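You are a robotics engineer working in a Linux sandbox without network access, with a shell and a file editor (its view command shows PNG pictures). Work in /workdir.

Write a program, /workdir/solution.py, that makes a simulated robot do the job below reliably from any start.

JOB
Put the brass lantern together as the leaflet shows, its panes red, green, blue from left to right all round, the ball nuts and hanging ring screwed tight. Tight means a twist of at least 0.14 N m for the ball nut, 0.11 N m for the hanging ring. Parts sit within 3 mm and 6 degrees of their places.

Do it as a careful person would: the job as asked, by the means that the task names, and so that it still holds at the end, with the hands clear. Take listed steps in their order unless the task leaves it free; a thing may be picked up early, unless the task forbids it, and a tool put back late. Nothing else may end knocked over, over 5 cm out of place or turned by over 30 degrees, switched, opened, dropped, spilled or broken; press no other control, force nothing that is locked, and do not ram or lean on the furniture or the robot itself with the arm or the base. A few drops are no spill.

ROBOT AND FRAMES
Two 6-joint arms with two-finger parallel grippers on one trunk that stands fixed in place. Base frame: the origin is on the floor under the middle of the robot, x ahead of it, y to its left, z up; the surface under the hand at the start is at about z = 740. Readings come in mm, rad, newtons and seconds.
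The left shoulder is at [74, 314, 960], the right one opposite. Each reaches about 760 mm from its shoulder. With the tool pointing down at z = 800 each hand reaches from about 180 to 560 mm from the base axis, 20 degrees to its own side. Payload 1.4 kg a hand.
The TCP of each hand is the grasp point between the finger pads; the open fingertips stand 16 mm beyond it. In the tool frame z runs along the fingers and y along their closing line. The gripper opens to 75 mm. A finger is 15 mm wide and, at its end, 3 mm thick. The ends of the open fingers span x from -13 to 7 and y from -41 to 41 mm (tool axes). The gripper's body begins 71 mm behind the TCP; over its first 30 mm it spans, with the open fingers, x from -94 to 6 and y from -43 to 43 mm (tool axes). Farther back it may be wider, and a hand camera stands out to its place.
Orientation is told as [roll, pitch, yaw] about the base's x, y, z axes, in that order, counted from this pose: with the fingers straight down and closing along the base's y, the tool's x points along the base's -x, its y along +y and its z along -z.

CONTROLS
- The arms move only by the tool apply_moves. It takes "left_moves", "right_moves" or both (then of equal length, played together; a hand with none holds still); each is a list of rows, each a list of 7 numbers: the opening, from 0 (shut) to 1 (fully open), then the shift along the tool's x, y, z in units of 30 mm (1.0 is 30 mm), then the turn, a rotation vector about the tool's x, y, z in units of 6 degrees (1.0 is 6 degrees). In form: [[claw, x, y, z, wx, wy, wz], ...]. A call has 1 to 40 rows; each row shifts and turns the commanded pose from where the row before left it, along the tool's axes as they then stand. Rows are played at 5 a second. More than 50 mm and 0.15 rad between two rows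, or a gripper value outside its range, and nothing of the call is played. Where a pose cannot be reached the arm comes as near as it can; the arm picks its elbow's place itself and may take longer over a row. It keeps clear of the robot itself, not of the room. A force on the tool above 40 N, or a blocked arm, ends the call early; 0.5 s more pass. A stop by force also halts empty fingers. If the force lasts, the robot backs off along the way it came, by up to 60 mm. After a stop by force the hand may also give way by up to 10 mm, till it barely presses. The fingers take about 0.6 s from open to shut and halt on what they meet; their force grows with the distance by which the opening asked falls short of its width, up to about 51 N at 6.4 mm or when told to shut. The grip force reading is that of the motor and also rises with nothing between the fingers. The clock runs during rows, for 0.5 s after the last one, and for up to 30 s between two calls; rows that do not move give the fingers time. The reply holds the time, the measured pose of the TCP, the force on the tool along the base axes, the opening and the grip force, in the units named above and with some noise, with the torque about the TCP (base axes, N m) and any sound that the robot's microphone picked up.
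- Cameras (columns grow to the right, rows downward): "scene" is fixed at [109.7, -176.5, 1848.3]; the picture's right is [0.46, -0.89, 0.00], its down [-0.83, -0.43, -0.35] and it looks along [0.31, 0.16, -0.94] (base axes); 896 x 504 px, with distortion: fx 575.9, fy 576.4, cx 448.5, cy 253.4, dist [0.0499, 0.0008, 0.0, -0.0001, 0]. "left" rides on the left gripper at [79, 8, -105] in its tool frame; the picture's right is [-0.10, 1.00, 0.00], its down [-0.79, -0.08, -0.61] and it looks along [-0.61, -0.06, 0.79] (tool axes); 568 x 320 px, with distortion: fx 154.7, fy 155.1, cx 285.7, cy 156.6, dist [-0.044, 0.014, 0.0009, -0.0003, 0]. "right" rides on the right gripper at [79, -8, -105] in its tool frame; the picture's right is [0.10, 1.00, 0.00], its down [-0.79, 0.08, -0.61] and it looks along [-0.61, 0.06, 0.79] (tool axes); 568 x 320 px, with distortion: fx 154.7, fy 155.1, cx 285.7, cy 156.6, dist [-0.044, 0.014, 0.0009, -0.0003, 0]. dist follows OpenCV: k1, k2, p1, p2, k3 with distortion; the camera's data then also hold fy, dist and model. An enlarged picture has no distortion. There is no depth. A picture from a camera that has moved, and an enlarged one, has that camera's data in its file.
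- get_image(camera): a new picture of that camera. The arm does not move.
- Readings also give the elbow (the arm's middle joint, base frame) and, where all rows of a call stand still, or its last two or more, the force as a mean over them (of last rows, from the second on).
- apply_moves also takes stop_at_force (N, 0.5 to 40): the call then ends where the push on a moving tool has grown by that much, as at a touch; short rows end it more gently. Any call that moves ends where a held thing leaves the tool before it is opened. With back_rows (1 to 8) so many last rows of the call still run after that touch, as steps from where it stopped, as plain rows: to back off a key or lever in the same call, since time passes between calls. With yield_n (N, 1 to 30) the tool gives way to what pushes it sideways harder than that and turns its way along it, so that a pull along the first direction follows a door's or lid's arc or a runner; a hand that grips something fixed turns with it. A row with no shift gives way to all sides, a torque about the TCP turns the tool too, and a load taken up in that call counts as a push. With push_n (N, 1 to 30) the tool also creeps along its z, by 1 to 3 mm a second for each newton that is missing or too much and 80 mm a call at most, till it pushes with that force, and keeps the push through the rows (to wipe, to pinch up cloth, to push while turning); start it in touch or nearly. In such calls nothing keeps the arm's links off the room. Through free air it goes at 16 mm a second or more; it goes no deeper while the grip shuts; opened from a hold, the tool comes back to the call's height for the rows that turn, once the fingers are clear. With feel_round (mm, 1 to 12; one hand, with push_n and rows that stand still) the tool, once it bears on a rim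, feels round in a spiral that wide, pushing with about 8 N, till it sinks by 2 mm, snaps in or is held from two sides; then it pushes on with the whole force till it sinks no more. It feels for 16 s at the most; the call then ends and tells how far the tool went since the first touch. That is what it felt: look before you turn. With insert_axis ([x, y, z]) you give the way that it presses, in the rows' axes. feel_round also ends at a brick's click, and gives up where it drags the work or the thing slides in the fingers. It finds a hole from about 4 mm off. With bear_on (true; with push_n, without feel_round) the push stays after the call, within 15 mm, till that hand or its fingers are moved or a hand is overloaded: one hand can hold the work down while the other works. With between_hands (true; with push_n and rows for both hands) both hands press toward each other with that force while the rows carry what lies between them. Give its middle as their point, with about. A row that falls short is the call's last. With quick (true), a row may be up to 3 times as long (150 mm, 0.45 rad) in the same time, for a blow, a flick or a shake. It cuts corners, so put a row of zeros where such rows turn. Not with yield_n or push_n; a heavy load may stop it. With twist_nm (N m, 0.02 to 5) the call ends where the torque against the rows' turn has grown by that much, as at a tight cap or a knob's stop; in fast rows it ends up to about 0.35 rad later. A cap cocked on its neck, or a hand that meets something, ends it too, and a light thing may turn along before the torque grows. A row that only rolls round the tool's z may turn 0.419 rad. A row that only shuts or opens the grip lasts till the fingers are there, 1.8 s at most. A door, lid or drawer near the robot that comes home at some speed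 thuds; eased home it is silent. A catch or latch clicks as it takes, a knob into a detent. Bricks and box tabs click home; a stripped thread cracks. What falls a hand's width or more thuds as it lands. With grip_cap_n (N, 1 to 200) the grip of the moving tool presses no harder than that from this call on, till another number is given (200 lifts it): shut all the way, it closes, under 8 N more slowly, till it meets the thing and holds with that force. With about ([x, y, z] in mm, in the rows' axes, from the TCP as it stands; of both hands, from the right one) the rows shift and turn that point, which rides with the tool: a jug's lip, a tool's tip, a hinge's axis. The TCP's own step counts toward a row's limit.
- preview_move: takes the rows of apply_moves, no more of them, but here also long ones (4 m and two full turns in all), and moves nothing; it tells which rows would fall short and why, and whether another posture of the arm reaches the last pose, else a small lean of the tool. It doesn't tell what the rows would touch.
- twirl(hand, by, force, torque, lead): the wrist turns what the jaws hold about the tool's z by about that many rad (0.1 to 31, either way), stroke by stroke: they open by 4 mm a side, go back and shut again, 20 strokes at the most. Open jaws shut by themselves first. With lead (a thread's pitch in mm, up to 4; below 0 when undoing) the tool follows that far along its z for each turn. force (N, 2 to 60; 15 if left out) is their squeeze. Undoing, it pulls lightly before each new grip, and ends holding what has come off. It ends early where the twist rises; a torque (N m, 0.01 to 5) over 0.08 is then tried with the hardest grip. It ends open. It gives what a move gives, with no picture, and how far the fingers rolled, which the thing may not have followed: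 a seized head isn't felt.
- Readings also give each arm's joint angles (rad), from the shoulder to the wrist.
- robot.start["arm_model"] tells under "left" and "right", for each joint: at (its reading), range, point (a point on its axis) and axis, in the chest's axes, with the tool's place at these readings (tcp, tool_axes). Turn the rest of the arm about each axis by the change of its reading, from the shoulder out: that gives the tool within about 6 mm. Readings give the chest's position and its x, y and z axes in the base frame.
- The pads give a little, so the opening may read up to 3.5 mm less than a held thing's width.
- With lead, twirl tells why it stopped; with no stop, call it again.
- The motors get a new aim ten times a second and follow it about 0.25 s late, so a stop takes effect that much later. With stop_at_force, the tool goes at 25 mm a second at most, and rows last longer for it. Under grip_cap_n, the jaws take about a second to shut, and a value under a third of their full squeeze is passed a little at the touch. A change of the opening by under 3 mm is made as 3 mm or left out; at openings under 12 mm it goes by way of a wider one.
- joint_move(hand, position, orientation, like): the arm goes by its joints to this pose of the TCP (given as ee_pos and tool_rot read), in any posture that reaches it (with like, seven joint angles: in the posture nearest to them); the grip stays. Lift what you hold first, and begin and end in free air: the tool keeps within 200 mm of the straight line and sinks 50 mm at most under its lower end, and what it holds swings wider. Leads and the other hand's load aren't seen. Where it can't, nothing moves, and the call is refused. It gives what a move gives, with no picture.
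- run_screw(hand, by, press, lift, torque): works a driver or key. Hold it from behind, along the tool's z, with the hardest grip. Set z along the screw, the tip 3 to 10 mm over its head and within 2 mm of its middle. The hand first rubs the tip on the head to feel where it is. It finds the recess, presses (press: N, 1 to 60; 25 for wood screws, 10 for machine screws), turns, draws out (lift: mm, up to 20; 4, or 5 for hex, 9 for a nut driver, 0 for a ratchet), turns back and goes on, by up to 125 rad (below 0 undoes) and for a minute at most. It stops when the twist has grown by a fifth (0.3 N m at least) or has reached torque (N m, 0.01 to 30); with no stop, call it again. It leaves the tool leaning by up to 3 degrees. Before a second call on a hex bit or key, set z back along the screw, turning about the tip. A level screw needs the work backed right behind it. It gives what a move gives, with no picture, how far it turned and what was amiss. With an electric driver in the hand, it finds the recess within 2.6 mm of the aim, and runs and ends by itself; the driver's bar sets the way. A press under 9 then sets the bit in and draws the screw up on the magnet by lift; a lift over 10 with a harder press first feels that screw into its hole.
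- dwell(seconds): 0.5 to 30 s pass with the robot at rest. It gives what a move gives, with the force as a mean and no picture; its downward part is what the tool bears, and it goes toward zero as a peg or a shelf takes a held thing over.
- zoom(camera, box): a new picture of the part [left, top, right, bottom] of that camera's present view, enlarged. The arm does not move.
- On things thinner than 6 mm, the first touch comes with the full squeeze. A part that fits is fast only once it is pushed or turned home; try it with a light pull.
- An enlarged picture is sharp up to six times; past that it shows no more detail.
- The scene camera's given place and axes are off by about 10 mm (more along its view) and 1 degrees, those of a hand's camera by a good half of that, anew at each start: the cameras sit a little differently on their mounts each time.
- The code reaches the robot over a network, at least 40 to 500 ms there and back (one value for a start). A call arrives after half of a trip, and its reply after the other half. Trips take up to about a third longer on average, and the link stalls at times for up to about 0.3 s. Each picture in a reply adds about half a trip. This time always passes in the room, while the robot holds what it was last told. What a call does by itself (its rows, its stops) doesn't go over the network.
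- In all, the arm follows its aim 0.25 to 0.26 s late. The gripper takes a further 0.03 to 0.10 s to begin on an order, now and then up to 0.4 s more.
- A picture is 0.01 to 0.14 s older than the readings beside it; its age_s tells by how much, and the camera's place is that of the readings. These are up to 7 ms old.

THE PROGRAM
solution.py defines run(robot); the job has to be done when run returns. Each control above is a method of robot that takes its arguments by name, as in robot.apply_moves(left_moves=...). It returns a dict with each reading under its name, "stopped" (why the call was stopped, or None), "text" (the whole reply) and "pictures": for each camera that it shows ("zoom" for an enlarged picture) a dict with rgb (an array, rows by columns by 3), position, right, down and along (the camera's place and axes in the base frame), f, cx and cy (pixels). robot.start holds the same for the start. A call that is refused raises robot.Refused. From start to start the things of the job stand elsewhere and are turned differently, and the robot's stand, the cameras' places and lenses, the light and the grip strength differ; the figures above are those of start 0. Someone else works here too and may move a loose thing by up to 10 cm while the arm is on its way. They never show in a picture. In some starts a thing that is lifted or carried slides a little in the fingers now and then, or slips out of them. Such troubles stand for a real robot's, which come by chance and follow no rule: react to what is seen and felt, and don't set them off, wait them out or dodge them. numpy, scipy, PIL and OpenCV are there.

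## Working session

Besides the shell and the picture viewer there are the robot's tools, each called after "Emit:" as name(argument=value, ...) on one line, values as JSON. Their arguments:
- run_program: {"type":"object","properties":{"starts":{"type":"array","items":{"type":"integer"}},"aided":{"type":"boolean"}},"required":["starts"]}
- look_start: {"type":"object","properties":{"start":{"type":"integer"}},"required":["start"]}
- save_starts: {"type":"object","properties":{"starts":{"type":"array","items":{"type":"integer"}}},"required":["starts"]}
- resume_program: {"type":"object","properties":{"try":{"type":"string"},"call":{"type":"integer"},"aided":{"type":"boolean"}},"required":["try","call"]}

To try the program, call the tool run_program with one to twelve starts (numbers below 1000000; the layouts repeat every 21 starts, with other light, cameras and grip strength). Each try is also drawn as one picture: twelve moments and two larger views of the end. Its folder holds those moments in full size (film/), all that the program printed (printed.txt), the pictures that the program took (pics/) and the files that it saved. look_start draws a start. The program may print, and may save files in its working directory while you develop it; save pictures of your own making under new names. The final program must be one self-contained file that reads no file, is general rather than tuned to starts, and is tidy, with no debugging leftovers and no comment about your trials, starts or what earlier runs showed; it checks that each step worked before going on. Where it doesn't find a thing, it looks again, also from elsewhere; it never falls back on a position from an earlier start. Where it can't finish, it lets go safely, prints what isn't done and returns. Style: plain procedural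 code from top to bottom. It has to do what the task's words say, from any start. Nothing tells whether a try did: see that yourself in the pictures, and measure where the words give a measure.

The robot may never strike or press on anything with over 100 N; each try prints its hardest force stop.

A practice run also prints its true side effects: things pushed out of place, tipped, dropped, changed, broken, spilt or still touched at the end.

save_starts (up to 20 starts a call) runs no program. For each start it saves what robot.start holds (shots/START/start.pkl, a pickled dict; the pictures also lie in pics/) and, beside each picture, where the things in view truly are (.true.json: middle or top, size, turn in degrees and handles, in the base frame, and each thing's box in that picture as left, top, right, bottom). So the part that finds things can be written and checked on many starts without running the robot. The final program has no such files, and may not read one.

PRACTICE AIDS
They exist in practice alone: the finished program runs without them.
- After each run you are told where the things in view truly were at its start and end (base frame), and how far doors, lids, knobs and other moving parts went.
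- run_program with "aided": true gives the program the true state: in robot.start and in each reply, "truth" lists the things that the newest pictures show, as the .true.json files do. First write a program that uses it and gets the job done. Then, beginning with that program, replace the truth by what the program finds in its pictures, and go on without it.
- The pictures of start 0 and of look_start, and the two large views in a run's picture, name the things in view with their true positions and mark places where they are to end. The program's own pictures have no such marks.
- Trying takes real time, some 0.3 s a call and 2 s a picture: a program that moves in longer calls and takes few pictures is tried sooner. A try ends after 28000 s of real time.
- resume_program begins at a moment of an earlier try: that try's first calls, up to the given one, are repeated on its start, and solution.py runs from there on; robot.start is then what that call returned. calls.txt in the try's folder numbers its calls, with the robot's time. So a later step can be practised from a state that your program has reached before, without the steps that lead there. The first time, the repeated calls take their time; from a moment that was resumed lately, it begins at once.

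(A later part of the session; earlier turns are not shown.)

```bash
cd /workdir/dev/src; cat 10_geometry.py 20_models.py 30_arm.py
```

```text
"""Puts the brass lantern together.

The hand cameras fit models of the parts to their pictures. Views of the frame first calibrate both
arms. The frame is then pulled within reach and each part is picked, measured in the fingers,
steered over its place, set in and checked. Lengths are in mm, angles in rad, poses are 4 x 4 matrices.
"""
import cv2
import numpy as np
from numpy.linalg import inv, norm
from scipy.optimize import least_squares
from scipy.spatial.transform import Rotation

X, Y, Z = np.eye(3)
PI = np.pi
DEG = PI / 180
SIDE = {'left': 1, 'right': -1}
TABLE = 740.0
BOARD = 8.0

job = {}
arms = {}


# ---------------------------------------------------------------- geometry

def at(position):
    """Pose(s) that only shift."""
    position = np.asarray(position, float)
    pose = np.tile(np.eye(4), position.shape[:-1] + (1, 1))
    pose[..., :3, 3] = position
    return pose


def shift(x=0.0, y=0.0, z=0.0):
    return at(np.stack(np.broadcast_arrays(x, y, z), -1))


def spin(axis, angle=1.0):
    """Pose(s) that only turn, by the rotation vector axis * angle."""
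    vector = np.asarray(angle, float)[..., None] * axis
    size = norm(vector, axis=-1)[..., None, None] + 1e-12
    cross = np.cross(np.eye(3), vector[..., None, :]) / size
    pose = at(np.zeros_like(vector))
    pose[..., :3, :3] += np.sin(size) * cross + (1 - np.cos(size)) * cross @ cross
    return pose


def twist(six):
    """Pose(s) from a shift and a rotation vector."""
    return at(six[..., :3]) @ spin(six[..., 3:])


def untwist(pose):
    turn = Rotation.from_matrix(pose[..., :3, :3].reshape(-1, 3, 3)).as_rotvec()
    return np.concatenate([pose[..., :3, 3], turn.reshape(pose.shape[:-2] + (3,))], -1)


def apply(pose, points):
    """Points (n x 3) as placed by each of the poses."""
    return np.asarray(points, float) @ np.swapaxes(pose[..., :3, :3], -1, -2) + pose[..., None, :3, 3]


def unit(vector):
    return vector / (norm(vector, axis=-1, keepdims=True) + 1e-12)


def combos(*choices):
    """Every combination of the choices, as one flat array for each."""
    return [axis.ravel() for axis in np.meshgrid(*choices, indexing='ij')]


def around(count):
    return np.arange(count) * 2 * PI / count


def between(start, end, shares):
    """Poses on the straight way from start to end."""
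    step = untwist(inv(start) @ end)
    return start[..., None, :, :] @ twist(step[..., None, :] * np.asarray(shares)[:, None])


def tilt_of(pose):
    return np.arccos(np.clip(pose[..., 2, 2], -1, 1))


def heading_of(vector):
    return np.arctan2(vector[..., 1], vector[..., 0])


DOWN = spin(Y, PI)


# ---------------------------------------------------------------- models of the parts and the gripper

def solid(points, faces):
    """A closed surface: its triangles, and its edges with the normals of the two faces at each."""
    points = np.asarray(points, float)
    _, first, same = np.unique(points.round(4) + 0.0, axis=0, return_index=True, return_inverse=True)
    faces = first[same.ravel()][faces]
    normals = np.cross(points[faces[:, 1]] - points[faces[:, 0]], points[faces[:, 2]] - points[faces[:, 0]])
    real = norm(normals, axis=1) > 1e-9
    faces, normals = faces[real], unit(normals[real])
    owner, edges = {}, []
    for index, face in enumerate(faces):
        for a, b in zip(face, np.roll(face, -1)):
            other = owner.get((b, a))
            if other is not None and normals[index] @ normals[other] < 0.99999:
                edges.append((a, b, index, other))
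            owner[a, b] = index
    edges = np.array(edges)
    pairs = normals[edges[:, 2:]]
    return {'faces': points[faces], 'edges': points[edges[:, :2]], 'normals': pairs,
            'sharp': (pairs[:, 0] * pairs[:, 1]).sum(1) < np.cos(0.56)}


def bands(rings, count):
    """Triangles that join rings of points."""
    ring, index = combos(np.arange(rings - 1), np.arange(count))
    a, b = ring * count + index, ring * count + (index + 1) % count
    return np.vstack([np.c_[a, b, b + count], np.c_[a, b + count, a + count]])


def lathe(profile, sides):
    """Turns a profile of (radius, height) points about z."""
    points = [(r * np.cos(a), r * np.sin(a), z) for r, z in profile for a in around(sides)]
    return solid(points, bands(len(profile), sides))


def loft(rings, cap=((0, 1, 2), (0, 2, 3))):
    """Joins rings of points from the bottom up, and closes both ends with the cap's triangles."""
    count, cap = len(rings[0]), np.array(cap)
    faces = [bands(len(rings), count), cap[:, ::-1], cap + count * (len(rings) - 1)]
    return solid(np.concatenate(rings), np.vstack(faces))


def rectangle(x0, x1, y0, y1, z):
    return [(x0, y0, z), (x1, y0, z), (x1, y1, z), (x0, y1, z)]


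def moved(model, pose):
    return {'faces': apply(pose, model['faces']), 'edges': apply(pose, model['edges']),
            'normals': model['normals'] @ pose[:3, :3].T, 'sharp': model['sharp']}


def joined(*models):
    return {key: np.concatenate([model[key] for model in models]) for key in models[0]}


def block(x, y, low, high, place=np.eye(4), radius=0.0):
    """An obstacle: a box of half widths x and y whose upright edges are rounded."""
    return np.r_[inv(place @ shift(z=(low + high) / 2)).ravel(), x, y, (high - low) / 2, radius]


def drum(radius, low, high, place=np.eye(4)):
    return block(radius, radius, low, high, place, radius)


FLOOR, POST_TOP, STUD_TOP, STUD_CIRCLE, SLOT = 28.0, 140.0, 157.0, 63.5, 55.0
CORNERS = spin(Z, around(6))
SIDES = spin(Z, around(6) + PI / 6)
STUDS = CORNERS[::2] @ shift(STUD_CIRCLE)
LOOP = shift(z=32.7) @ spin(X, PI / 2)
THREADED = [(0, 8), (3, 8), (3, 0), (10.9, 0), (10.9, 13)]
STUD = lathe([(0, POST_TOP), (3, POST_TOP), (3, STUD_TOP - 1), (2, STUD_TOP), (0, STUD_TOP)], 12)
HOLE = lathe([(0, 7.9), (3.8, 7.9), (3.8, 8.05), (0, 8.05)], 6)
MARKS = {kind: joined(*[moved(mark, pose) for pose in STUDS]) for kind, mark in (('frame', STUD), ('crown', HOLE))}


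def frame_model():
    base = lathe([(0, 0), (80, 0), (80, 3), (70.3, 12.7), (70.3, 20.5), (76, 27.5), (76, FLOOR), (0, FLOOR)], 6)
    seat = lathe([(23.5, FLOOR), (26, FLOOR), (26, 34), (23.5, 34), (23.5, FLOOR)], 24)
    jaw = apply(SIDES[0], [(61.1, -21.15, 0), (58, -21.15, 0), (58, -26.8, 0),
                           (52, -26.8, 0), (52, -21.15, 0), (49, -21.15, 0)])
    section = np.vstack([[70.55, 0, 0], jaw, [56.6, 0, 0], jaw[::-1] * (1, -1, 1)])
    half = np.array([(0, 1, 3), (1, 2, 3), (0, 3, 4), (0, 4, 7), (4, 5, 6), (4, 6, 7)])
    post = loft([section + FLOOR * Z, section + POST_TOP * Z], np.vstack([half, (14 - half[:, ::-1]) % 14]))
    return joined(base, seat, *[moved(post, pose) for pose in CORNERS], MARKS['frame'])


def pane_model():
    rims = [(26, 0, 2.5), (22.3, 3.7, 2.5), (22.3, 3.7, 1.5), (0, 55, 1.5)]
    rims = [(w, edge, -y) for w, edge, y in rims[::-1]] + rims
    rings = [[(-w, y, edge), (-w, y, 110 - edge), (w, y, 110 - edge), (w, y, edge)] for w, edge, y in rims]
    return solid(np.concatenate(rings), bands(len(rings), 4))


def dome_model():
    roof = lathe([(0, 0), (42, 0), (42, 8), (50.5, 8), (43, 41), (12.9, 69), (0, 69)], 6)
    return joined(roof, lathe([(0, 69), (11, 69), (11, 86), (3, 86), (3, 95), (0, 95)], 12))


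def ring_model():
    tube = [(16.3 + 2.8 * np.cos(a), 2.8 * np.sin(a)) for a in np.r_[around(12), 0]]
    return joined(lathe(THREADED + [(7, 13), (7, 16.7), (0, 16.7)], 20), moved(lathe(tube, 12), LOOP))


MODELS = {
    'frame': frame_model(),
    'cup': lathe([(0, 0), (22.5, 0), (22.5, 24), (19.7, 24), (19.7, 3), (0, 3)], 24),
    'candle': lathe([(0, 0), (17.9, 0), (17.9, 61.5), (16, 63.5), (0, 63.5)], 24),
    'pane': pane_model(),
    'crown': joined(lathe([(44.1, 0), (77, 0), (77, 8), (44.1, 8), (44.1, 0)], 6), MARKS['crown']),
    'dome': dome_model(),
    'nut': lathe(THREADED + [(7.7, 14.6), (5.7, 16.3), (7.1, 19.1), (7.5, 21.7), (6.9, 24.5), (5.2, 26.8), (2.7, 28.3), (0, 29)], 20),
    'ring': ring_model(),
}
ROUND = ('cup', 'candle', 'nut')
GLASS = loft([rectangle(-22.3, 22.3, -1, 1, z) for z in (22, 50, 78, 106.3)])
HEIGHT = {kind: model['faces'][..., 2].max() for kind, model in MODELS.items()}
SIZE = {kind: norm(model['faces'] - Z * HEIGHT[kind] / 2, axis=2).max() for kind, model in MODELS.items()}
BLOCKS = {
    'frame': [drum(80, 0, FLOOR)] + [drum(3.5, POST_TOP, STUD_TOP, pose) for pose in STUDS]
    + [block(6.1, 6.5, FLOOR, POST_TOP, pose @ shift(SLOT, y)) for pose in SIDES for y in (-27.6, 27.6)],
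    'cup': [drum(23, 0, 24)],
    'candle': [drum(18, 0, 64), drum(2, 64, 72)],
    'pane': [block(26, 2.5, 0, 110)],
    'crown': [block(14.3, 36, 0, 8, pose @ shift(52.4)) for pose in SIDES],
    'dome': [drum(50, 0, 45), drum(36, 45, 57), drum(23, 57, 68), drum(11, 68, 95)],
    'nut': [drum(11, 0, 14), drum(8, 14, 29.5)],
    'ring': [drum(11, 0, 15), drum(19.5, -3, 3, LOOP)],
}

# A finger from its root to its tip: z, its extent toward -x, and its thickness.
FINGER = np.array([(-66, -98, 24), (-53, -98, 24), (-45, -71, 21), (-37, -55, 18), (-28, -46, 15), (-20, -38, 12),
                   (-12, -31, 9), (-5, -25, 6.5), (2, -18, 5), (9, -12, 4), (16, -6, 3)], float)
FINGER_BLIND = loft([rectangle(x - 1.5, 9.5, -0.5, thick + 1.5, z + 1.5) for z, x, thick in FINGER[[0, 1, 3, 7, 10]]])
BODY_BLIND = loft([rectangle(-95, 10, -45, 45, z) for z in (-200, -66)])
FINGER_POINTS = np.array([(x, y, z) for z, reach, thick in FINGER
                          for x in np.linspace(reach, 7.5, int(3 - reach / 14)) for y in (0, thick)])
BODY_BALLS = np.array([(x, y, -81, 13) for x in (-78, -53, -28, -3) for y in (-32, -11, 11, 32)]
                      + [(-44, 0, -110, 34), (-44, 0, -140, 34), (-44, 0, -166, 40), (85, 0, -118, 21)]
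                      + [(x, 0, -121, 9) for x in (5, 25, 45, 65)], float)


# ---------------------------------------------------------------- the arms

LOWEST = np.array([-2.5, -0.4, 0.7, -1.46, 0.3, -1.98])
HIGHEST = np.array([2.9, 1.98, 2.9, 1.47, 2.85, 1.98])
STIFFNESS = np.array([80, 80, 80, 10, 10, 10]) * 1000.0
FOREARM = np.hypot(245, 60)


def shoulder(hand):
    return shift(60, 300 * SIDE[hand], 960)


def links(hand, q):
    """Poses of the forearm, the wrist and the tool of the ideal arm at joint angles q."""
    side, q = SIDE[hand], np.moveaxis(q, -1, 0)
    upper = shoulder(hand) @ spin(Z, -side * q[0]) @ shift(20) @ spin(Y, q[1])
    forearm = upper @ shift(z=264) @ spin(Y, q[2] - PI / 2)
    wrist = forearm @ shift(245, 0, 60) @ spin(Y, q[3] - PI / 2)
    tool = wrist @ shift(z=-74) @ spin(X, side * (q[4] - PI / 2)) @ spin(Z, side * q[5]) @ shift(-44, 0, -166.3) @ DOWN
    return forearm, wrist, tool


def ideal_joints(hand, tool):
    """Joint angles of the ideal arm for tool poses. Out of reach, the elbow comes out beyond its end."""
    side = SIDE[hand]
    centre = (inv(shoulder(hand)) @ tool @ shift(-44, 0, -166.3))[..., :3, 3]
    heading = heading_of(centre)
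    local = spin(Z, -heading) @ tool
    pitch = np.arctan2(-local[..., 0, 2], -local[..., 2, 2])
    lean = np.arcsin(np.clip(local[..., 1, 2], -1, 1))
    out = np.hypot(centre[..., 0], centre[..., 1]) - 20 + 74 * np.sin(pitch)
    up = centre[..., 2] + 74 * np.cos(pitch)
    bend = np.arccos(np.clip((out ** 2 + up ** 2 - 264 ** 2 - FOREARM ** 2) / (2 * 264 * FOREARM), -1, 1))
    lift = np.arctan2(out, up) - np.arctan2(FOREARM * np.sin(bend), 264 + FOREARM * np.cos(bend))
    elbow = bend + np.arctan2(60, 245)
    roll = heading_of((spin(X, -lean) @ spin(Y, -pitch) @ local @ DOWN)[..., :3, 0])
    return np.stack([-side * heading, lift, elbow, pitch + PI - lift - elbow, PI / 2 + side * lean, side * roll], -1)


def stand(hand, errors):
    """How far the arm's foot is off. The errors are six each for the joints, the foot and the camera."""
    return shoulder(hand) @ twist(errors[6:12]) @ inv(shoulder(hand))


def true_links(hand, q, errors=None):
    errors = arms[hand]['errors'] if errors is None else errors
    return stand(hand, errors) @ np.array(links(hand, q + errors[:6]))


def joints_for(hand, tool):
    """The joint readings at which the tool truly has this pose."""
    errors = arms[hand]['errors']
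    return ideal_joints(hand, inv(stand(hand, errors)) @ tool) - errors[:6]


def leeway(q):
    """How far the joints are from their ends."""
    return np.minimum(q - LOWEST, HIGHEST - q).min(-1)


def lead(hand, q, force):
    """How far the command has to lie beyond the joint angles q for the tool to push with this force."""
    places = links(hand, q + 0.001 * np.eye(7, 6))[2][:, :3, 3]
    return (places[:6] - places[6]) / 0.001 @ force / STIFFNESS


def read_pose(hand):
    roll, pitch, yaw = job['readings'][hand + '_tool_rot']
    return at(job['readings'][hand + '_ee_pos']) @ spin(Z, yaw) @ spin(Y, pitch) @ spin(X, roll) @ DOWN


def read_joints(hand):
    return ideal_joints(hand, read_pose(hand))


def tool_pose(hand):
    return true_links(hand, read_joints(hand))[2]


def goal_pose(hand):
    return true_links(hand, arms[hand]['goal'])[2]


def gap(hand):
    return job['readings'][hand + '_grip_width']


def call(control, **arguments):
    reply = getattr(job['robot'], control)(**arguments)
    if 'left_ee_pos' in reply:
        job['readings'] = reply
    return reply


def restart(hand):
    """After a call that moved the command by itself: takes the arm's place as its command."""
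    arms[hand].update(goal=read_joints(hand), trim=np.zeros(6), aim=read_pose(hand))


def take_up_slack(hand):
    """Makes the next moves count from where the arm is, whatever sag and friction hold it off its goal."""
    arm, q = arms[hand], read_joints(hand)
    arm.update(goal=q, trim=np.clip(arm['trim'] + arm['goal'] - q, -0.12, 0.12))


def play(hand, goals, **options):
    """Plays one row for each set of joint angles. Tells whether all were played in full."""
    arm = arms[hand]
    for first in range(0, len(goals), 40):
        batch = np.array(goals[first:first + 40])
        aims = links(hand, batch + arm['trim'])[2]
        steps = untwist(inv(np.concatenate([[arm['aim']], aims[:-1]])) @ aims) / np.repeat([30, 6 * DEG], 3)
        rows = [[arm['opening'] / 75, *step] for step in steps.round(6).tolist()]
        reply = call('apply_moves', **{hand + '_moves': rows}, **options)
        arm.update(goal=batch[-1], aim=aims[-1])
        if reply['stopped'] or 'short' in reply['text']:
            restart(hand)
            return False
    return True


def paced(hand, path, pace):
    """Rows along a fine path of joint angles, eased at both ends; a pace of 1 is full speed."""
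    tools = links(hand, path)[2]
    steps = untwist(inv(tools[:-1]) @ tools[1:])
    effort = np.max([norm(steps[:, :3], axis=1) / 45, norm(steps[:, 3:], axis=1) / 0.135,
                     abs(np.diff(path, axis=0)).max(1) / 0.2], 0)
    length = np.r_[0, np.cumsum(effort)]
    count = int(length[-1] / pace) + (3 if length[-1] > pace / 2 else 1)
    speeds = np.minimum(np.minimum(np.arange(count) + 1, count - np.arange(count)) / 2, 1)
    marks = np.cumsum(speeds) / speeds.sum() * length[-1]
    return list(np.stack([np.interp(marks, length, joint) for joint in path.T], 1))


def glide(hand, *poses, pace=0.3, **options):
    """Moves the tool along straight lines through the poses."""
    goals, start = [], goal_pose(hand)
    for pose in poses:
        path = joints_for(hand, between(start, pose, np.linspace(0, 1, 30)))
        if leeway(path).min() < -0.1:
            return False
        goals, start = goals + paced(hand, path, pace), pose
    return play(hand, goals, **options)


def settle(hand, pose, tolerance=0.9):
    """Corrects the command until the readings have the tool at the pose."""
    for _ in range(3):
        if norm(tool_pose(hand)[:3, 3] - pose[:3, 3]) < tolerance:
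            break
        take_up_slack(hand)
        glide(hand, pose)


def set_fingers(hand, opening, **options):
    arms[hand]['opening'] = float(np.clip(opening, 0, 75))
    play(hand, [arms[hand]['goal']], **options)
```

```bash
cd /workdir/dev/src; cat 40_plan.py 70_grip.py
```

```text
# ---------------------------------------------------------------- keeping clear

def other(hand):
    return 'left' if hand == 'right' else 'right'


def placed(blocks, pose):
    blocks = np.array(blocks)
    blocks[:, :16] = (blocks[:, :16].reshape(-1, 4, 4) @ inv(pose)).reshape(-1, 16)
    return list(blocks)


def parts_of(kind, colour=None):
    return [part for part in job['parts'] if part['kind'] == kind and colour in (None, part['colour'])]


def pose_of(part):
    """Parts that are built in ride with the frame."""
    return job['frame']['pose'] @ part['seat'] if 'seat' in part else part['pose']


def obstacles(hand, ignore=(), other_arm=True):
    """The robot's trunk and other arm, the room, and all parts that are known and not in this hand."""
    blocks = [block(300, 520, 0, 872, shift(-128)), block(200, 200, 0, 1400, shift(-150)),
              drum(105, -900, 40, shoulder(hand)), drum(105, -900, 290, shoulder(other(hand)))] + job['room']
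    if other_arm:
        forearm, wrist, tool = true_links(other(hand), arms[other(hand)]['goal'])
        blocks += [block(185, 55, -20, 115, forearm @ shift(120)), drum(55, -120, 50, wrist),
                   block(65, 70, -200, -35, tool @ shift(-44)), block(40, 55, -35, 30, tool @ shift(-20)),
                   block(55, 30, -145, -90, tool @ shift(55))]
    for part in job['parts']:
        if not any(part is skipped for skipped in (*ignore, arms[hand]['part'])):
            blocks += placed(BLOCKS[part['kind']], pose_of(part))
    return np.array(blocks)


def distance_to(blocks, points):
    """Distance from each point to the nearest block."""
    flat = points.reshape(-1, 3).astype(np.float32)
    low, high = flat.min(0), flat.max(0)
    nearest = np.full(len(flat), 200, np.float32)
    for row in blocks.astype(np.float32):
        pose, half, radius = row[:16].reshape(4, 4), row[16:19], row[19]
        span = abs(pose[:3, :3]) @ (high - low) / 2
        if (abs(pose[:3, :3] @ (low + high) / 2 + pose[:3, 3]) - span - half).max() > 90:
            continue
        x, y, z = abs(pose[:3, :3] @ flat.T + pose[:3, 3:]) - (half - (radius, radius, 0))[:, None].astype(np.float32)
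        flank = np.hypot(np.maximum(x, 0), np.maximum(y, 0)) + np.minimum(np.maximum(x, y), 0) - radius
        outside = np.hypot(np.maximum(flank, 0), np.maximum(z, 0))
        nearest = np.minimum(nearest, outside + np.minimum(np.maximum(flank, z), 0))
    return nearest.reshape(points.shape[:-1])


def clearance(hand, q, blocks, opening, load=None, ground=TABLE):
    """Least distance from the arm at joint angles q to the blocks and the ground. Fingertips may brush the ground."""
    forearm, wrist, tool = true_links(hand, q)
    fingers = FINGER_POINTS + Y * opening / 2
    hand_points = np.vstack([fingers, fingers * (1, -1, 1)] + ([] if load is None else [load]) + [BODY_BALLS[:, :3]])
    points = np.concatenate([apply(tool, hand_points), apply(wrist, [(0, 0, 0), (0, 0, -40)]),
                             apply(forearm, [(x, 0, 55) for x in (0, 60, 120, 180)])], -2)
    radii = np.r_[np.zeros(len(hand_points) - len(BODY_BALLS)), BODY_BALLS[:, 3], [40] * 6]
    heights = points[..., 2] - ground + np.where(radii > 0, -5, 5)
    return (np.minimum(distance_to(blocks, points), heights) - radii).min(-1)


def load_points(hand):
    """Points of the held part, in the tool's axes."""
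    part = arms[hand]['part']
    if part is None:
        return None
    corners = np.unique(MODELS[part['kind']]['faces'].reshape(-1, 3).round(1), axis=0)
    return apply(inv(part['grip']), corners[::len(corners) // 50 + 1])


def penalties(hand, routes, opening, blocks, margin=3.0, wanted=12.0, ground=TABLE, load=None):
    """What each route (a row of tool poses) costs for being near a joint's end or an obstacle; inf if it can't be."""
    q = joints_for(hand, routes)
    room = leeway(q).min(1)
    costs = np.full(len(routes), np.inf)
    possible = np.flatnonzero((room > 0) & (abs(np.diff(q, axis=1)).max((1, 2), initial=0) < 1.6))
    for first in range(0, len(possible), 100):
        batch = possible[first:first + 100]
        clear = clearance(hand, q[batch], blocks, opening, load, ground).min(1)
        tight = np.clip(wanted - clear, 0, None) / (wanted - margin) + np.interp(room[batch], (0, 0.04, 0.15), (1.5, 0.45, 0))
        costs[batch] = np.where(clear < margin, np.inf, tight)
    return costs


def plan(hand, end):
    """Corners of a clear path in joint space from the arm's goal to the end, or None."""
    arm, blocks, load = arms[hand], obstacles(hand), load_points(hand)
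    ends = np.array([arm['goal'], end])
    places = true_links(hand, ends)[2][:, :3, 3]
    spare = clearance(hand, ends, blocks, gap(hand), load)

    def is_clear(a, b):
        path = np.linspace(a, b, int(abs(b - a) @ (22, 20, 16, 12, 10, 7)) + 3)
        away = norm(true_links(hand, path)[2][:, None, :3, 3] - places, axis=2)
        needed = np.minimum((np.minimum(spare, 25) - 3 + 0.1 * away).min(1), 22)
        return (clearance(hand, path, blocks, gap(hand), load) > needed).all()

    if is_clear(*ends):
        return list(ends)
    random = np.random.default_rng(0)
    stops = ends[0] + random.uniform(-0.1, 1.1, (600, 1)) * (ends[1] - ends[0])
    stops += random.normal(size=(600, 6)) * random.uniform(0.1, 0.7, (600, 1))
    stops = stops[leeway(stops) > 0]
    stops = stops[clearance(hand, stops, blocks, gap(hand), load) > 30]
    stops = stops[np.argsort(norm(stops[:, None] - ends, axis=2).sum(1))][:120]
    reached = [], []
    for stop in stops:
        sides = [is_clear(tip, stop) for tip in ends]
        if all(sides):
            return [ends[0], stop, ends[1]]
        if any(sides):
            reached[sides.index(True)].append(stop)
    pairs = sorted(((a, b) for a in reached[0] for b in reached[1]), key=lambda pair: norm(pair[0] - pair[1]))
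    return next(([ends[0], a, b, ends[1]] for a, b in pairs[:120] if is_clear(a, b)), None)


def travel(hand, pose):
    """Brings the tool to the pose along a clear path. Tells whether it got there."""
    arm, end = arms[hand], joints_for(hand, pose)
    corners = plan(hand, end)
    if corners is None:
        return False
    pace = 0.9 if arm['part'] is None else 0.6
    goals = [q for a, b in zip(corners, corners[1:]) for q in paced(hand, np.linspace(a, b, 40), pace)]
    if arm['part'] is None and abs(arm['trim']).max() < 0.02:
        arm['trim'] = np.zeros(6)
    return play(hand, goals)


# ---------------------------------------------------------------- picking and putting down

# The cup is held from inside, told by a width below zero: fingers round it would not pass between the posts.
WIDTH = {'frame': 24.5, 'cup': -29, 'candle': 36, 'pane': 5, 'crown': 28.5, 'dome': 22, 'nut': 21.5, 'ring': 21.5}
SQUEEZE = {'frame': 200, 'cup': 200, 'candle': 30, 'pane': 45, 'crown': 60, 'dome': 60, 'nut': 30, 'ring': 30}
SPARE = 18.0
# Where and how wide a part is gripped to stand it up.
WAIST = {'ring': (4.5, 21.5), 'nut': (7, 21.5), 'candle': (42, 36), 'cup': (14, 45), 'dome': (79, 22)}
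# The heights over its seat at which a part is steered on the way in.
STAGES = {'cup': (136, 50, 11), 'candle': (134, 26), 'pane': (122, 116), 'crown': (34, 21), 'dome': (42, 13),
          'nut': (18, 13), 'ring': (15, 13)}


def grip_poses(point, yaw, pitch, depth):
    """Tool poses that put the fingertips that deep past the point. They close level and lean about that line."""
    return point @ spin(Z, yaw) @ spin(Y, pitch) @ DOWN @ shift(1, 0, depth - 16)


def screw_grip(yaw, height=0.0):
    return shift(z=height + 20.0) @ spin(Z, yaw) @ DOWN


def grips_on(kind):
    """The ways to hold a part for setting it in, as tool poses in its axes, and what each costs."""
    if kind == 'pane':
        yaw, pitch, offset = combos([0, PI], np.linspace(-0.7, 0.7, 15), [-4, 0, 4, 8])
        return grip_poses(shift(z=102), yaw, pitch, 8) @ shift(offset), abs(pitch) + 0.03 * abs(offset)
    if kind == 'crown':
        side, yaw, pitch = combos(np.arange(6), [-PI / 2, PI / 2], np.linspace(-0.6, 0.6, 7))
        return grip_poses(SIDES[side] @ shift(52.4, 0, 4), yaw, pitch, 6), 1.5 * abs(pitch)
    if kind in ('nut', 'ring'):
        yaw = around(24 if kind == 'nut' else 2)
        return screw_grip(yaw), 0 * yaw
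    if kind == 'cup':
        yaw = around(24)
        return grip_poses(shift(z=24), yaw, -0.25, 11) @ shift(-1), 0 * yaw
    height, depth, pitches = {'candle': (57, 6, np.linspace(-0.6, 0.2, 9)), 'dome': (79, 5, np.linspace(-0.9, 0.9, 10))}[kind]
    yaw, pitch = combos(around(24), pitches)
    return grip_poses(shift(z=height), yaw, pitch, depth), 0.5 * abs(pitch)


def seats_like(kind, seat):
    """All poses in the frame that are as good as this seat."""
    return seat @ spin(Z, around({'pane': 2, 'crown': 3, 'dome': 6}.get(kind, 24)))


def within_reach(hand, seat):
    """The ring's seat, leaning toward the shoulder as little as the wrist needs at that height."""
    pose = job['frame']['pose'] @ seat
    toward = heading_of(apply(inv(pose), [shoulder(hand)[:3, 3]])[0])
    leans = shift(z=9) @ spin(Z, toward) @ spin(Y, np.arange(8) * DEG)
    fits = joints_for(hand, pose @ leans @ screw_grip(PI, 5))[:, 3] < HIGHEST[3] - 0.005
    return seat @ leans[fits.argmax()] @ spin(Z, -toward) @ shift(z=-9)


def hover(kind, seats, height):
    """The pose(s) at that height over the seats. A pane waits inside its slot at first, clear of the studs."""
    inward = 0.27 * (kind == 'pane' and height == STAGES[kind][0])
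    return at(-inward * seats[..., :3, 3] * (1, 1, 0)) @ seats @ shift(z=height)


def seat_costs(hand, part, seats, grips, margin=-1):
    """The cost of setting the part in at each of the seats (columns) with each of the grips (rows)."""
    kind = part['kind']
    way = np.stack([hover(kind, seats, height) for height in (STAGES[kind][0], STAGES[kind][-1], 3)], 1)
    routes = job['frame']['pose'] @ way @ grips[:, None, None]
    _, first, same = np.unique(routes[:, :, 0].reshape(-1, 16).round(2) + 0.0, axis=0, return_index=True, return_inverse=True)
    blocks = obstacles(hand, [part, job['frame']] if kind == 'cup' else [part], False)
    costs = penalties(hand, routes.reshape(-1, 3, 4, 4)[first], abs(WIDTH[kind]) + 3, blocks, margin, 9)
    costs = costs[same.ravel()].reshape(len(grips), len(seats))
    if kind == 'cup':
        heading = heading_of((seats @ grips[:, None])[..., :3, 0])
        costs += np.where(np.cos(6 * heading) > 0.7, 1 - np.cos(3 * heading), np.inf)
    if kind in ('nut', 'ring'):
        costs += abs(SIDE[hand] * joints_for(hand, routes[:, :, 0])[..., 5] - 1) / 3
    return costs


def lowest_point(part):
    return apply(part['pose'], MODELS[part['kind']]['faces'].reshape(-1, 3))[:, 2].min()


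def pick_costs(hand, part, grips, width, ignore=()):
    tools = part['pose'] @ grips
    routes = np.stack([tools @ shift(z=-45), tools @ shift(z=-20), tools, shift(z=35) @ tools], 1)
    ground = lowest_point(part) - (8 if part['kind'] == 'crown' else 0)
    return penalties(hand, routes, abs(width + SPARE), obstacles(hand, [part, *ignore], False), 0, 10, ground)


def holds(hand, part):
    return max(abs(part['width']) - 5, 0.8) < gap(hand) < abs(part['width']) + 4


def is_empty(hand):
    return abs(gap(hand) - arms[hand]['opening']) < 0.8


def shut_on(hand, part):
    set_fingers(hand, 0 if part['width'] > 0 else 6 - part['width'], grip_cap_n=SQUEEZE[part['kind']])
    arms[hand]['part'] = part if holds(hand, part) else None
    return holds(hand, part)


def grasp(hand, part, grip, width):
    """Checks the part's place once more from just before it, and shuts the fingers on it."""
    kind = part['kind']
    set_fingers(hand, abs(width + SPARE))
    if not travel(hand, part['pose'] @ grip @ shift(z=-45)):
        return False
    near = snap(hand, middle_of(part), SIZE[kind] + 20)
    nudge = shift_to_edges(near, resting_body(kind, part['pose'], 1, 1)['model'], part['pose'], 10)
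    found = resting_body(kind, at(nudge) @ part['pose'], 2.0, 0.7 * DEG)
    fit([near], [found], shakes=[0.01])
    if found['score'] < 0.42:
        return False
    part.update(pose=found['pose'], grip=grip, width=width)
    tool = part['pose'] @ grip
    take_up_slack(hand)
    if glide(hand, tool @ shift(z=-20)):
        settle(hand, tool @ shift(z=-20))
        glide(hand, tool, pace=0.2)
        if shut_on(hand, part):
            return True
    let_go(hand, width + SPARE, -45 * tool[:3, 2])
    return False


def let_go(hand, opening, retreat):
    arms[hand]['part'] = None
    for _ in range(3):
        set_fingers(hand, abs(opening), grip_cap_n=200)
        if abs(gap(hand) - arms[hand]['opening']) < 3:
            break
    glide(hand, at(retreat) @ goal_pose(hand))


def lift(hand):
    """Lifts the part. If it slides so far that the grip changes, it is set back."""
    part, tool = arms[hand]['part'], goal_pose(hand)
    glide(hand, shift(z=35) @ tool, pace=0.2)
    if holds(hand, part):
        return True
    if not is_empty(hand):
        glide(hand, shift(z=6) @ tool, pace=0.15)
    let_go(hand, part['width'] + SPARE, 40 * Z)
    return False


def held_pose(hand):
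    return tool_pose(hand) @ inv(arms[hand]['part']['grip'])


def still_holds(hand):
    """Tells whether the part may still be in the fingers; if not, notes where to look for it."""
    part = arms[hand]['part']
    if part is not None and is_empty(hand):
        part['pose'], arms[hand]['part'] = shift(*held_pose(hand)[:2, 3], TABLE), None
    return arms[hand]['part'] is not None


def varied(part, costs):
    """The costs, jumbled the more the more often the part has been tried."""
    return costs + 0.4 * part.get('tries', 0) * job['random'].random(len(costs))


def pick_for(hand, part, seat):
    """Picks the part with a grip that lets it be set in. Gives None if there is no such grip."""
    kind = part['kind']
    grips, own_costs = grips_on(kind)
    for skew in np.array([0, 3, -3, 6, -6, 10, -10] if kind == 'pane' else [0]) * DEG:
        skewed = grips @ shift(z=8) @ spin(X, skew) @ shift(z=-8)
        costs = own_costs + pick_costs(hand, part, skewed, WIDTH[kind])
        best = np.argsort(costs)[:min(np.isfinite(costs).sum(), 120)]
        if len(best):
            costs = varied(part, costs[best]) + seat_costs(hand, part, seats_like(kind, seat), grips[best]).min(1)
            if costs.min() < np.inf:
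                choice = best[costs.argmin()]
                held = grasp(hand, part, skewed[choice], WIDTH[kind])
                part['grip'] = grips[choice]
                return held and lift(hand)
    return None


def free_spots(hand, part):
    """The places on the table before this arm that lie farthest from other things."""
    x, y = combos(job['table_edge'] + np.arange(100, 201, 25), SIDE[hand] * np.arange(100, 481, 20))
    spots = np.c_[x, y, 0 * x + TABLE]
    room = distance_to(obstacles(hand, [part], False), spots + 15 * Z)
    merit = np.minimum(room, 130) - 0.3 * abs(norm(spots[:, :2] - shoulder(hand)[:2, 3], axis=1) - 300)
    return np.array(distinct(at(spots[np.argsort(-merit)]), 'nut', 4))


def best_rest(hand, part, grips, costs, width):
    """The grip and the pose in which to put the part down: nearly upright, or else lying handy for a slanting grip."""
    kind, spots, blocks = part['kind'], free_spots(hand, part), obstacles(hand, [part], False)
    places = (spots[:, None] @ spin(Z, around(12))).reshape(-1, 4, 4)
    slanting = places[:, None] @ grip_poses(shift(12, 0, 10), PI, -0.75, 4) @ shift(z=np.array([-45, 0]))
    handy = np.minimum(penalties(hand, slanting, abs(width + SPARE), blocks, 0, 12), 6)
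    tips = np.outer([-1, 1], [0, 9, 18, 100] + [27] * (kind == 'nut')).ravel()[1:] * DEG
    index, tip = combos(np.arange(len(grips)), tips)
    leaning = grounded(kind, spin(grips[index, :3, 1], tip), 1.0)
    leaning = spin(Z, -heading_of(leaning[:, :3, 2])) @ leaning
    usable = np.flatnonzero((leaning @ grips[index])[:, 2, 2] < -0.4)
    choice, place = combos(usable, np.arange(len(places)))
    index, tip, rests = index[choice], abs(tip[choice]), places[place] @ leaning[choice]
    tools = rests @ grips[index]
    routes = np.stack([shift(z=30) @ tools, tools, tools @ shift(z=-45)], 1)
    costs = costs[index] + np.where(tip < 1, 10 * tip, 8 + 2 * handy[place]) + 0.01 * place
    costs += penalties(hand, routes, abs(width + SPARE), blocks, 0, 12)
    if not np.isfinite(costs).any():
        raise RuntimeError('there is no way to put the %s down' % kind)
    return grips[index[costs.argmin()]], rests[costs.argmin()]


def turning_grips(part, by_loop):
    """The ways to take a part from above to stand it up, and its width there."""
    height, width = (LOOP[2, 3], 36) if by_loop else WAIST[part['kind']]
    yaws = [-PI / 2, PI / 2] if by_loop else heading_of(part['pose'][2]) + around(24)
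    grips = grip_poses(shift(z=height), *combos(yaws, np.arange(-2.5, 2.51, 0.1)), 4)
    tools = part['pose'] @ grips
    usable = (tools[:, 2, 2] < -0.5) & (abs(tools[:, 2, 1]) < (0.2 if by_loop else 0.6))
    if part['kind'] == 'ring' and not by_loop:
        x, y, z = apply(inv(grips) @ LOOP, spin(Z, around(24))[:, :3, 0] * 16.3).T
        usable &= ~((abs(y) > 7.5) & (z < 19) & (x < 10) & (x > np.interp(z, FINGER[:, 0], FINGER[:, 1]) - 3)).any(0)
    return grips[usable], width


def stand_up(hand, part):
    """Brings a part that lies or is hard to reach to a free spot, as nearly upright as the wrist can turn it."""
    flat_ring = part['kind'] == 'ring' and part['pose'][2, 2] < -0.15 and not part.get('slipped')
    small = [each for each in job['parts'] if each['kind'] in ('nut', 'ring') and 'seat' not in each]
    for by_loop, brushed in [(True, ())] * int(flat_ring) + [(False, ()), (False, small)] * (part['kind'] in WAIST):
        grips, width = turning_grips(part, by_loop)
        costs = pick_costs(hand, part, grips, width, brushed) + 6 * abs((part['pose'] @ grips)[:, 2, 1])
        grips, costs = grips[costs < np.inf], costs[costs < np.inf]
        if len(grips):
            best = np.union1d(np.argsort(costs + 4 * grips[:, 2, 2])[:24], np.argsort(costs)[:8])
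            grip, rest = best_rest(hand, part, grips[best], costs[best], width)
            done = grasp(hand, part, grip, width) and lift(hand) and put_down(hand, rest)
            part['slipped'] = by_loop and not done
            return
    raise RuntimeError('the %s cannot be reached' % part['kind'])


def put_down(hand, rest):
    part = arms[hand]['part']
    tool = rest @ part['grip']
    if not travel(hand, shift(z=30) @ tool) and holds(hand, part):
        raise RuntimeError('there is no way to put the %s down' % part['kind'])
    if not still_holds(hand):
        return False
    settle(hand, shift(z=30) @ tool)
    glide(hand, shift(z=-2) @ tool, pace=0.15)
    part['pose'] = rest
    let_go(hand, max(part['width'], 36 * (part['kind'] == 'ring'), key=abs) + SPARE, -45 * tool[:3, 2])
    return True


def set_aside(hand):
    """Puts down on a free spot what the hand holds."""
    if still_holds(hand):
        part = arms[hand]['part']
        put_down(hand, best_rest(hand, part, part['grip'][None], np.zeros(1), part['width'])[1])


# ---------------------------------------------------------------- bringing the frame within reach

def work_place():
    """A free spot where both hands reach over the finished lantern."""
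    x, y = combos(max(280, job['table_edge'] + 80) + np.arange(0, 21, 5), np.arange(85, 111, 5))
    blocks = np.array([row for part in job['parts'] if part is not job['frame']
                       for row in placed(BLOCKS[part['kind']], part['pose'])])
    crowding = np.clip(135 - distance_to(blocks, np.c_[x, y, 0 * x + TABLE + 15]), 0, None)
    best = (np.hypot(x - 280, y - 100) + 3 * crowding).argmin()
    return np.array([x[best], y[best], TABLE])


def pull_choices(hand, step):
    """The best grip on a post for pulling the frame by the step, and by shares of it, with their costs."""
    frame, choices = job['frame'], []
    post, height, yaw, pitch = combos(np.arange(6), [85, 105, 125], [0, PI], np.linspace(-0.8, 0.8, 17))
    grips = grip_poses(CORNERS[post] @ shift(63.5, 0, height), yaw, pitch, 12)
    tools = frame['pose'] @ grips
    trailing = 1 - (frame['pose'] @ CORNERS[post])[:, :3, 0] @ unit(step)
    digging = np.clip(unit(tools[:, :3, :3] @ (44, 0, 200)) @ unit(step) + 0.35, 0, None)
    costs = 2 * trailing + 4 * digging + 0.5 * abs(pitch) + 0.004 * height
    costs += penalties(hand, tools[:, None] @ shift(z=np.array([-45, -20, 0])), WIDTH['frame'] + SPARE,
                       obstacles(hand, (), False), 3, 9)
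    for share in (1, 0.7, 0.4):
        routes = at(np.linspace(0, share, 5)[:, None] * step) @ tools[:, None]
        routes = np.concatenate([routes[:, :1] @ shift(z=-45), routes, routes[:, -1:] @ shift(z=-50)], 1)
        total = costs + 6 * (1 - share) + penalties(hand, routes, WIDTH['frame'], obstacles(hand, [frame], False), 15, 35)
        choices.append((total.min(), hand, grips[total.argmin()], share))
    return choices


def drag(hand, step):
    """Drags the held frame. The soft joints are led by the force that it takes, and by a lift that eases it."""
    take_up_slack(hand)
    start, count, force = tool_pose(hand), int(norm(step) / 45) + 1, 4 * unit(step) + 6 * Z
    for stage in range(count + 4):
        pose = at(min(stage / count, 1) * step) @ start
        q = joints_for(hand, pose)
        if not play(hand, paced(hand, np.linspace(arms[hand]['goal'], q + lead(hand, q, force), 10), 0.2)):
            break
        lag = (pose - tool_pose(hand))[:3, 3] * (1, 1, 0)
        if norm(lag) > 60 or (stage >= count and norm(lag) < 5):
            break
        force += np.clip(0.12 * lag, -2, 2)
    play(hand, paced(hand, np.linspace(arms[hand]['goal'], read_joints(hand), 5), 0.2))
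    job['frame']['pose'] = at((tool_pose(hand) - start)[:3, 3] * (1, 1, 0)) @ job['frame']['pose']


def pull_frame(step):
    """Slides the frame by a post, by that step or as much of it as an arm can."""
    cost, hand, grip, share = min(pull_choices('left', step) + pull_choices('right', step), key=lambda choice: choice[0])
    if cost == np.inf:
        raise RuntimeError('the frame cannot be reached')
    park(other(hand))
    if grasp(hand, job['frame'], grip, WIDTH['frame']):
        drag(hand, share * step)
        let_go(hand, WIDTH['frame'] + SPARE, -50 * goal_pose(hand)[:3, 2])
    follow_frame(hand, 1)


def follow_frame(hand, count):
    """Measures the frame anew after it has been moved."""
    for _ in range(3):
        pose = job['frame']['pose']
        job['places'].append(np.r_[pose[:2, 3], heading_of(pose[:3, 0])])
        if sight_frame(hand, count):
            return
        find_frame()
    raise RuntimeError('the frame could not be measured')


def fetch_frame():
    end = work_place()
    for _ in range(6):
        step = end - job['frame']['pose'][:3, 3]
        if norm(step) < 14:
            break
        pull_frame((step + 20 * X) * (1, 0, 0) if step[0] < -60 and abs(step[1]) > 30 else step)
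    job['studs known'] = False
    for hand in SIDE:
        park(other(hand))
        if not sight_frame(hand, 4):
            follow_frame(hand, 4)
```

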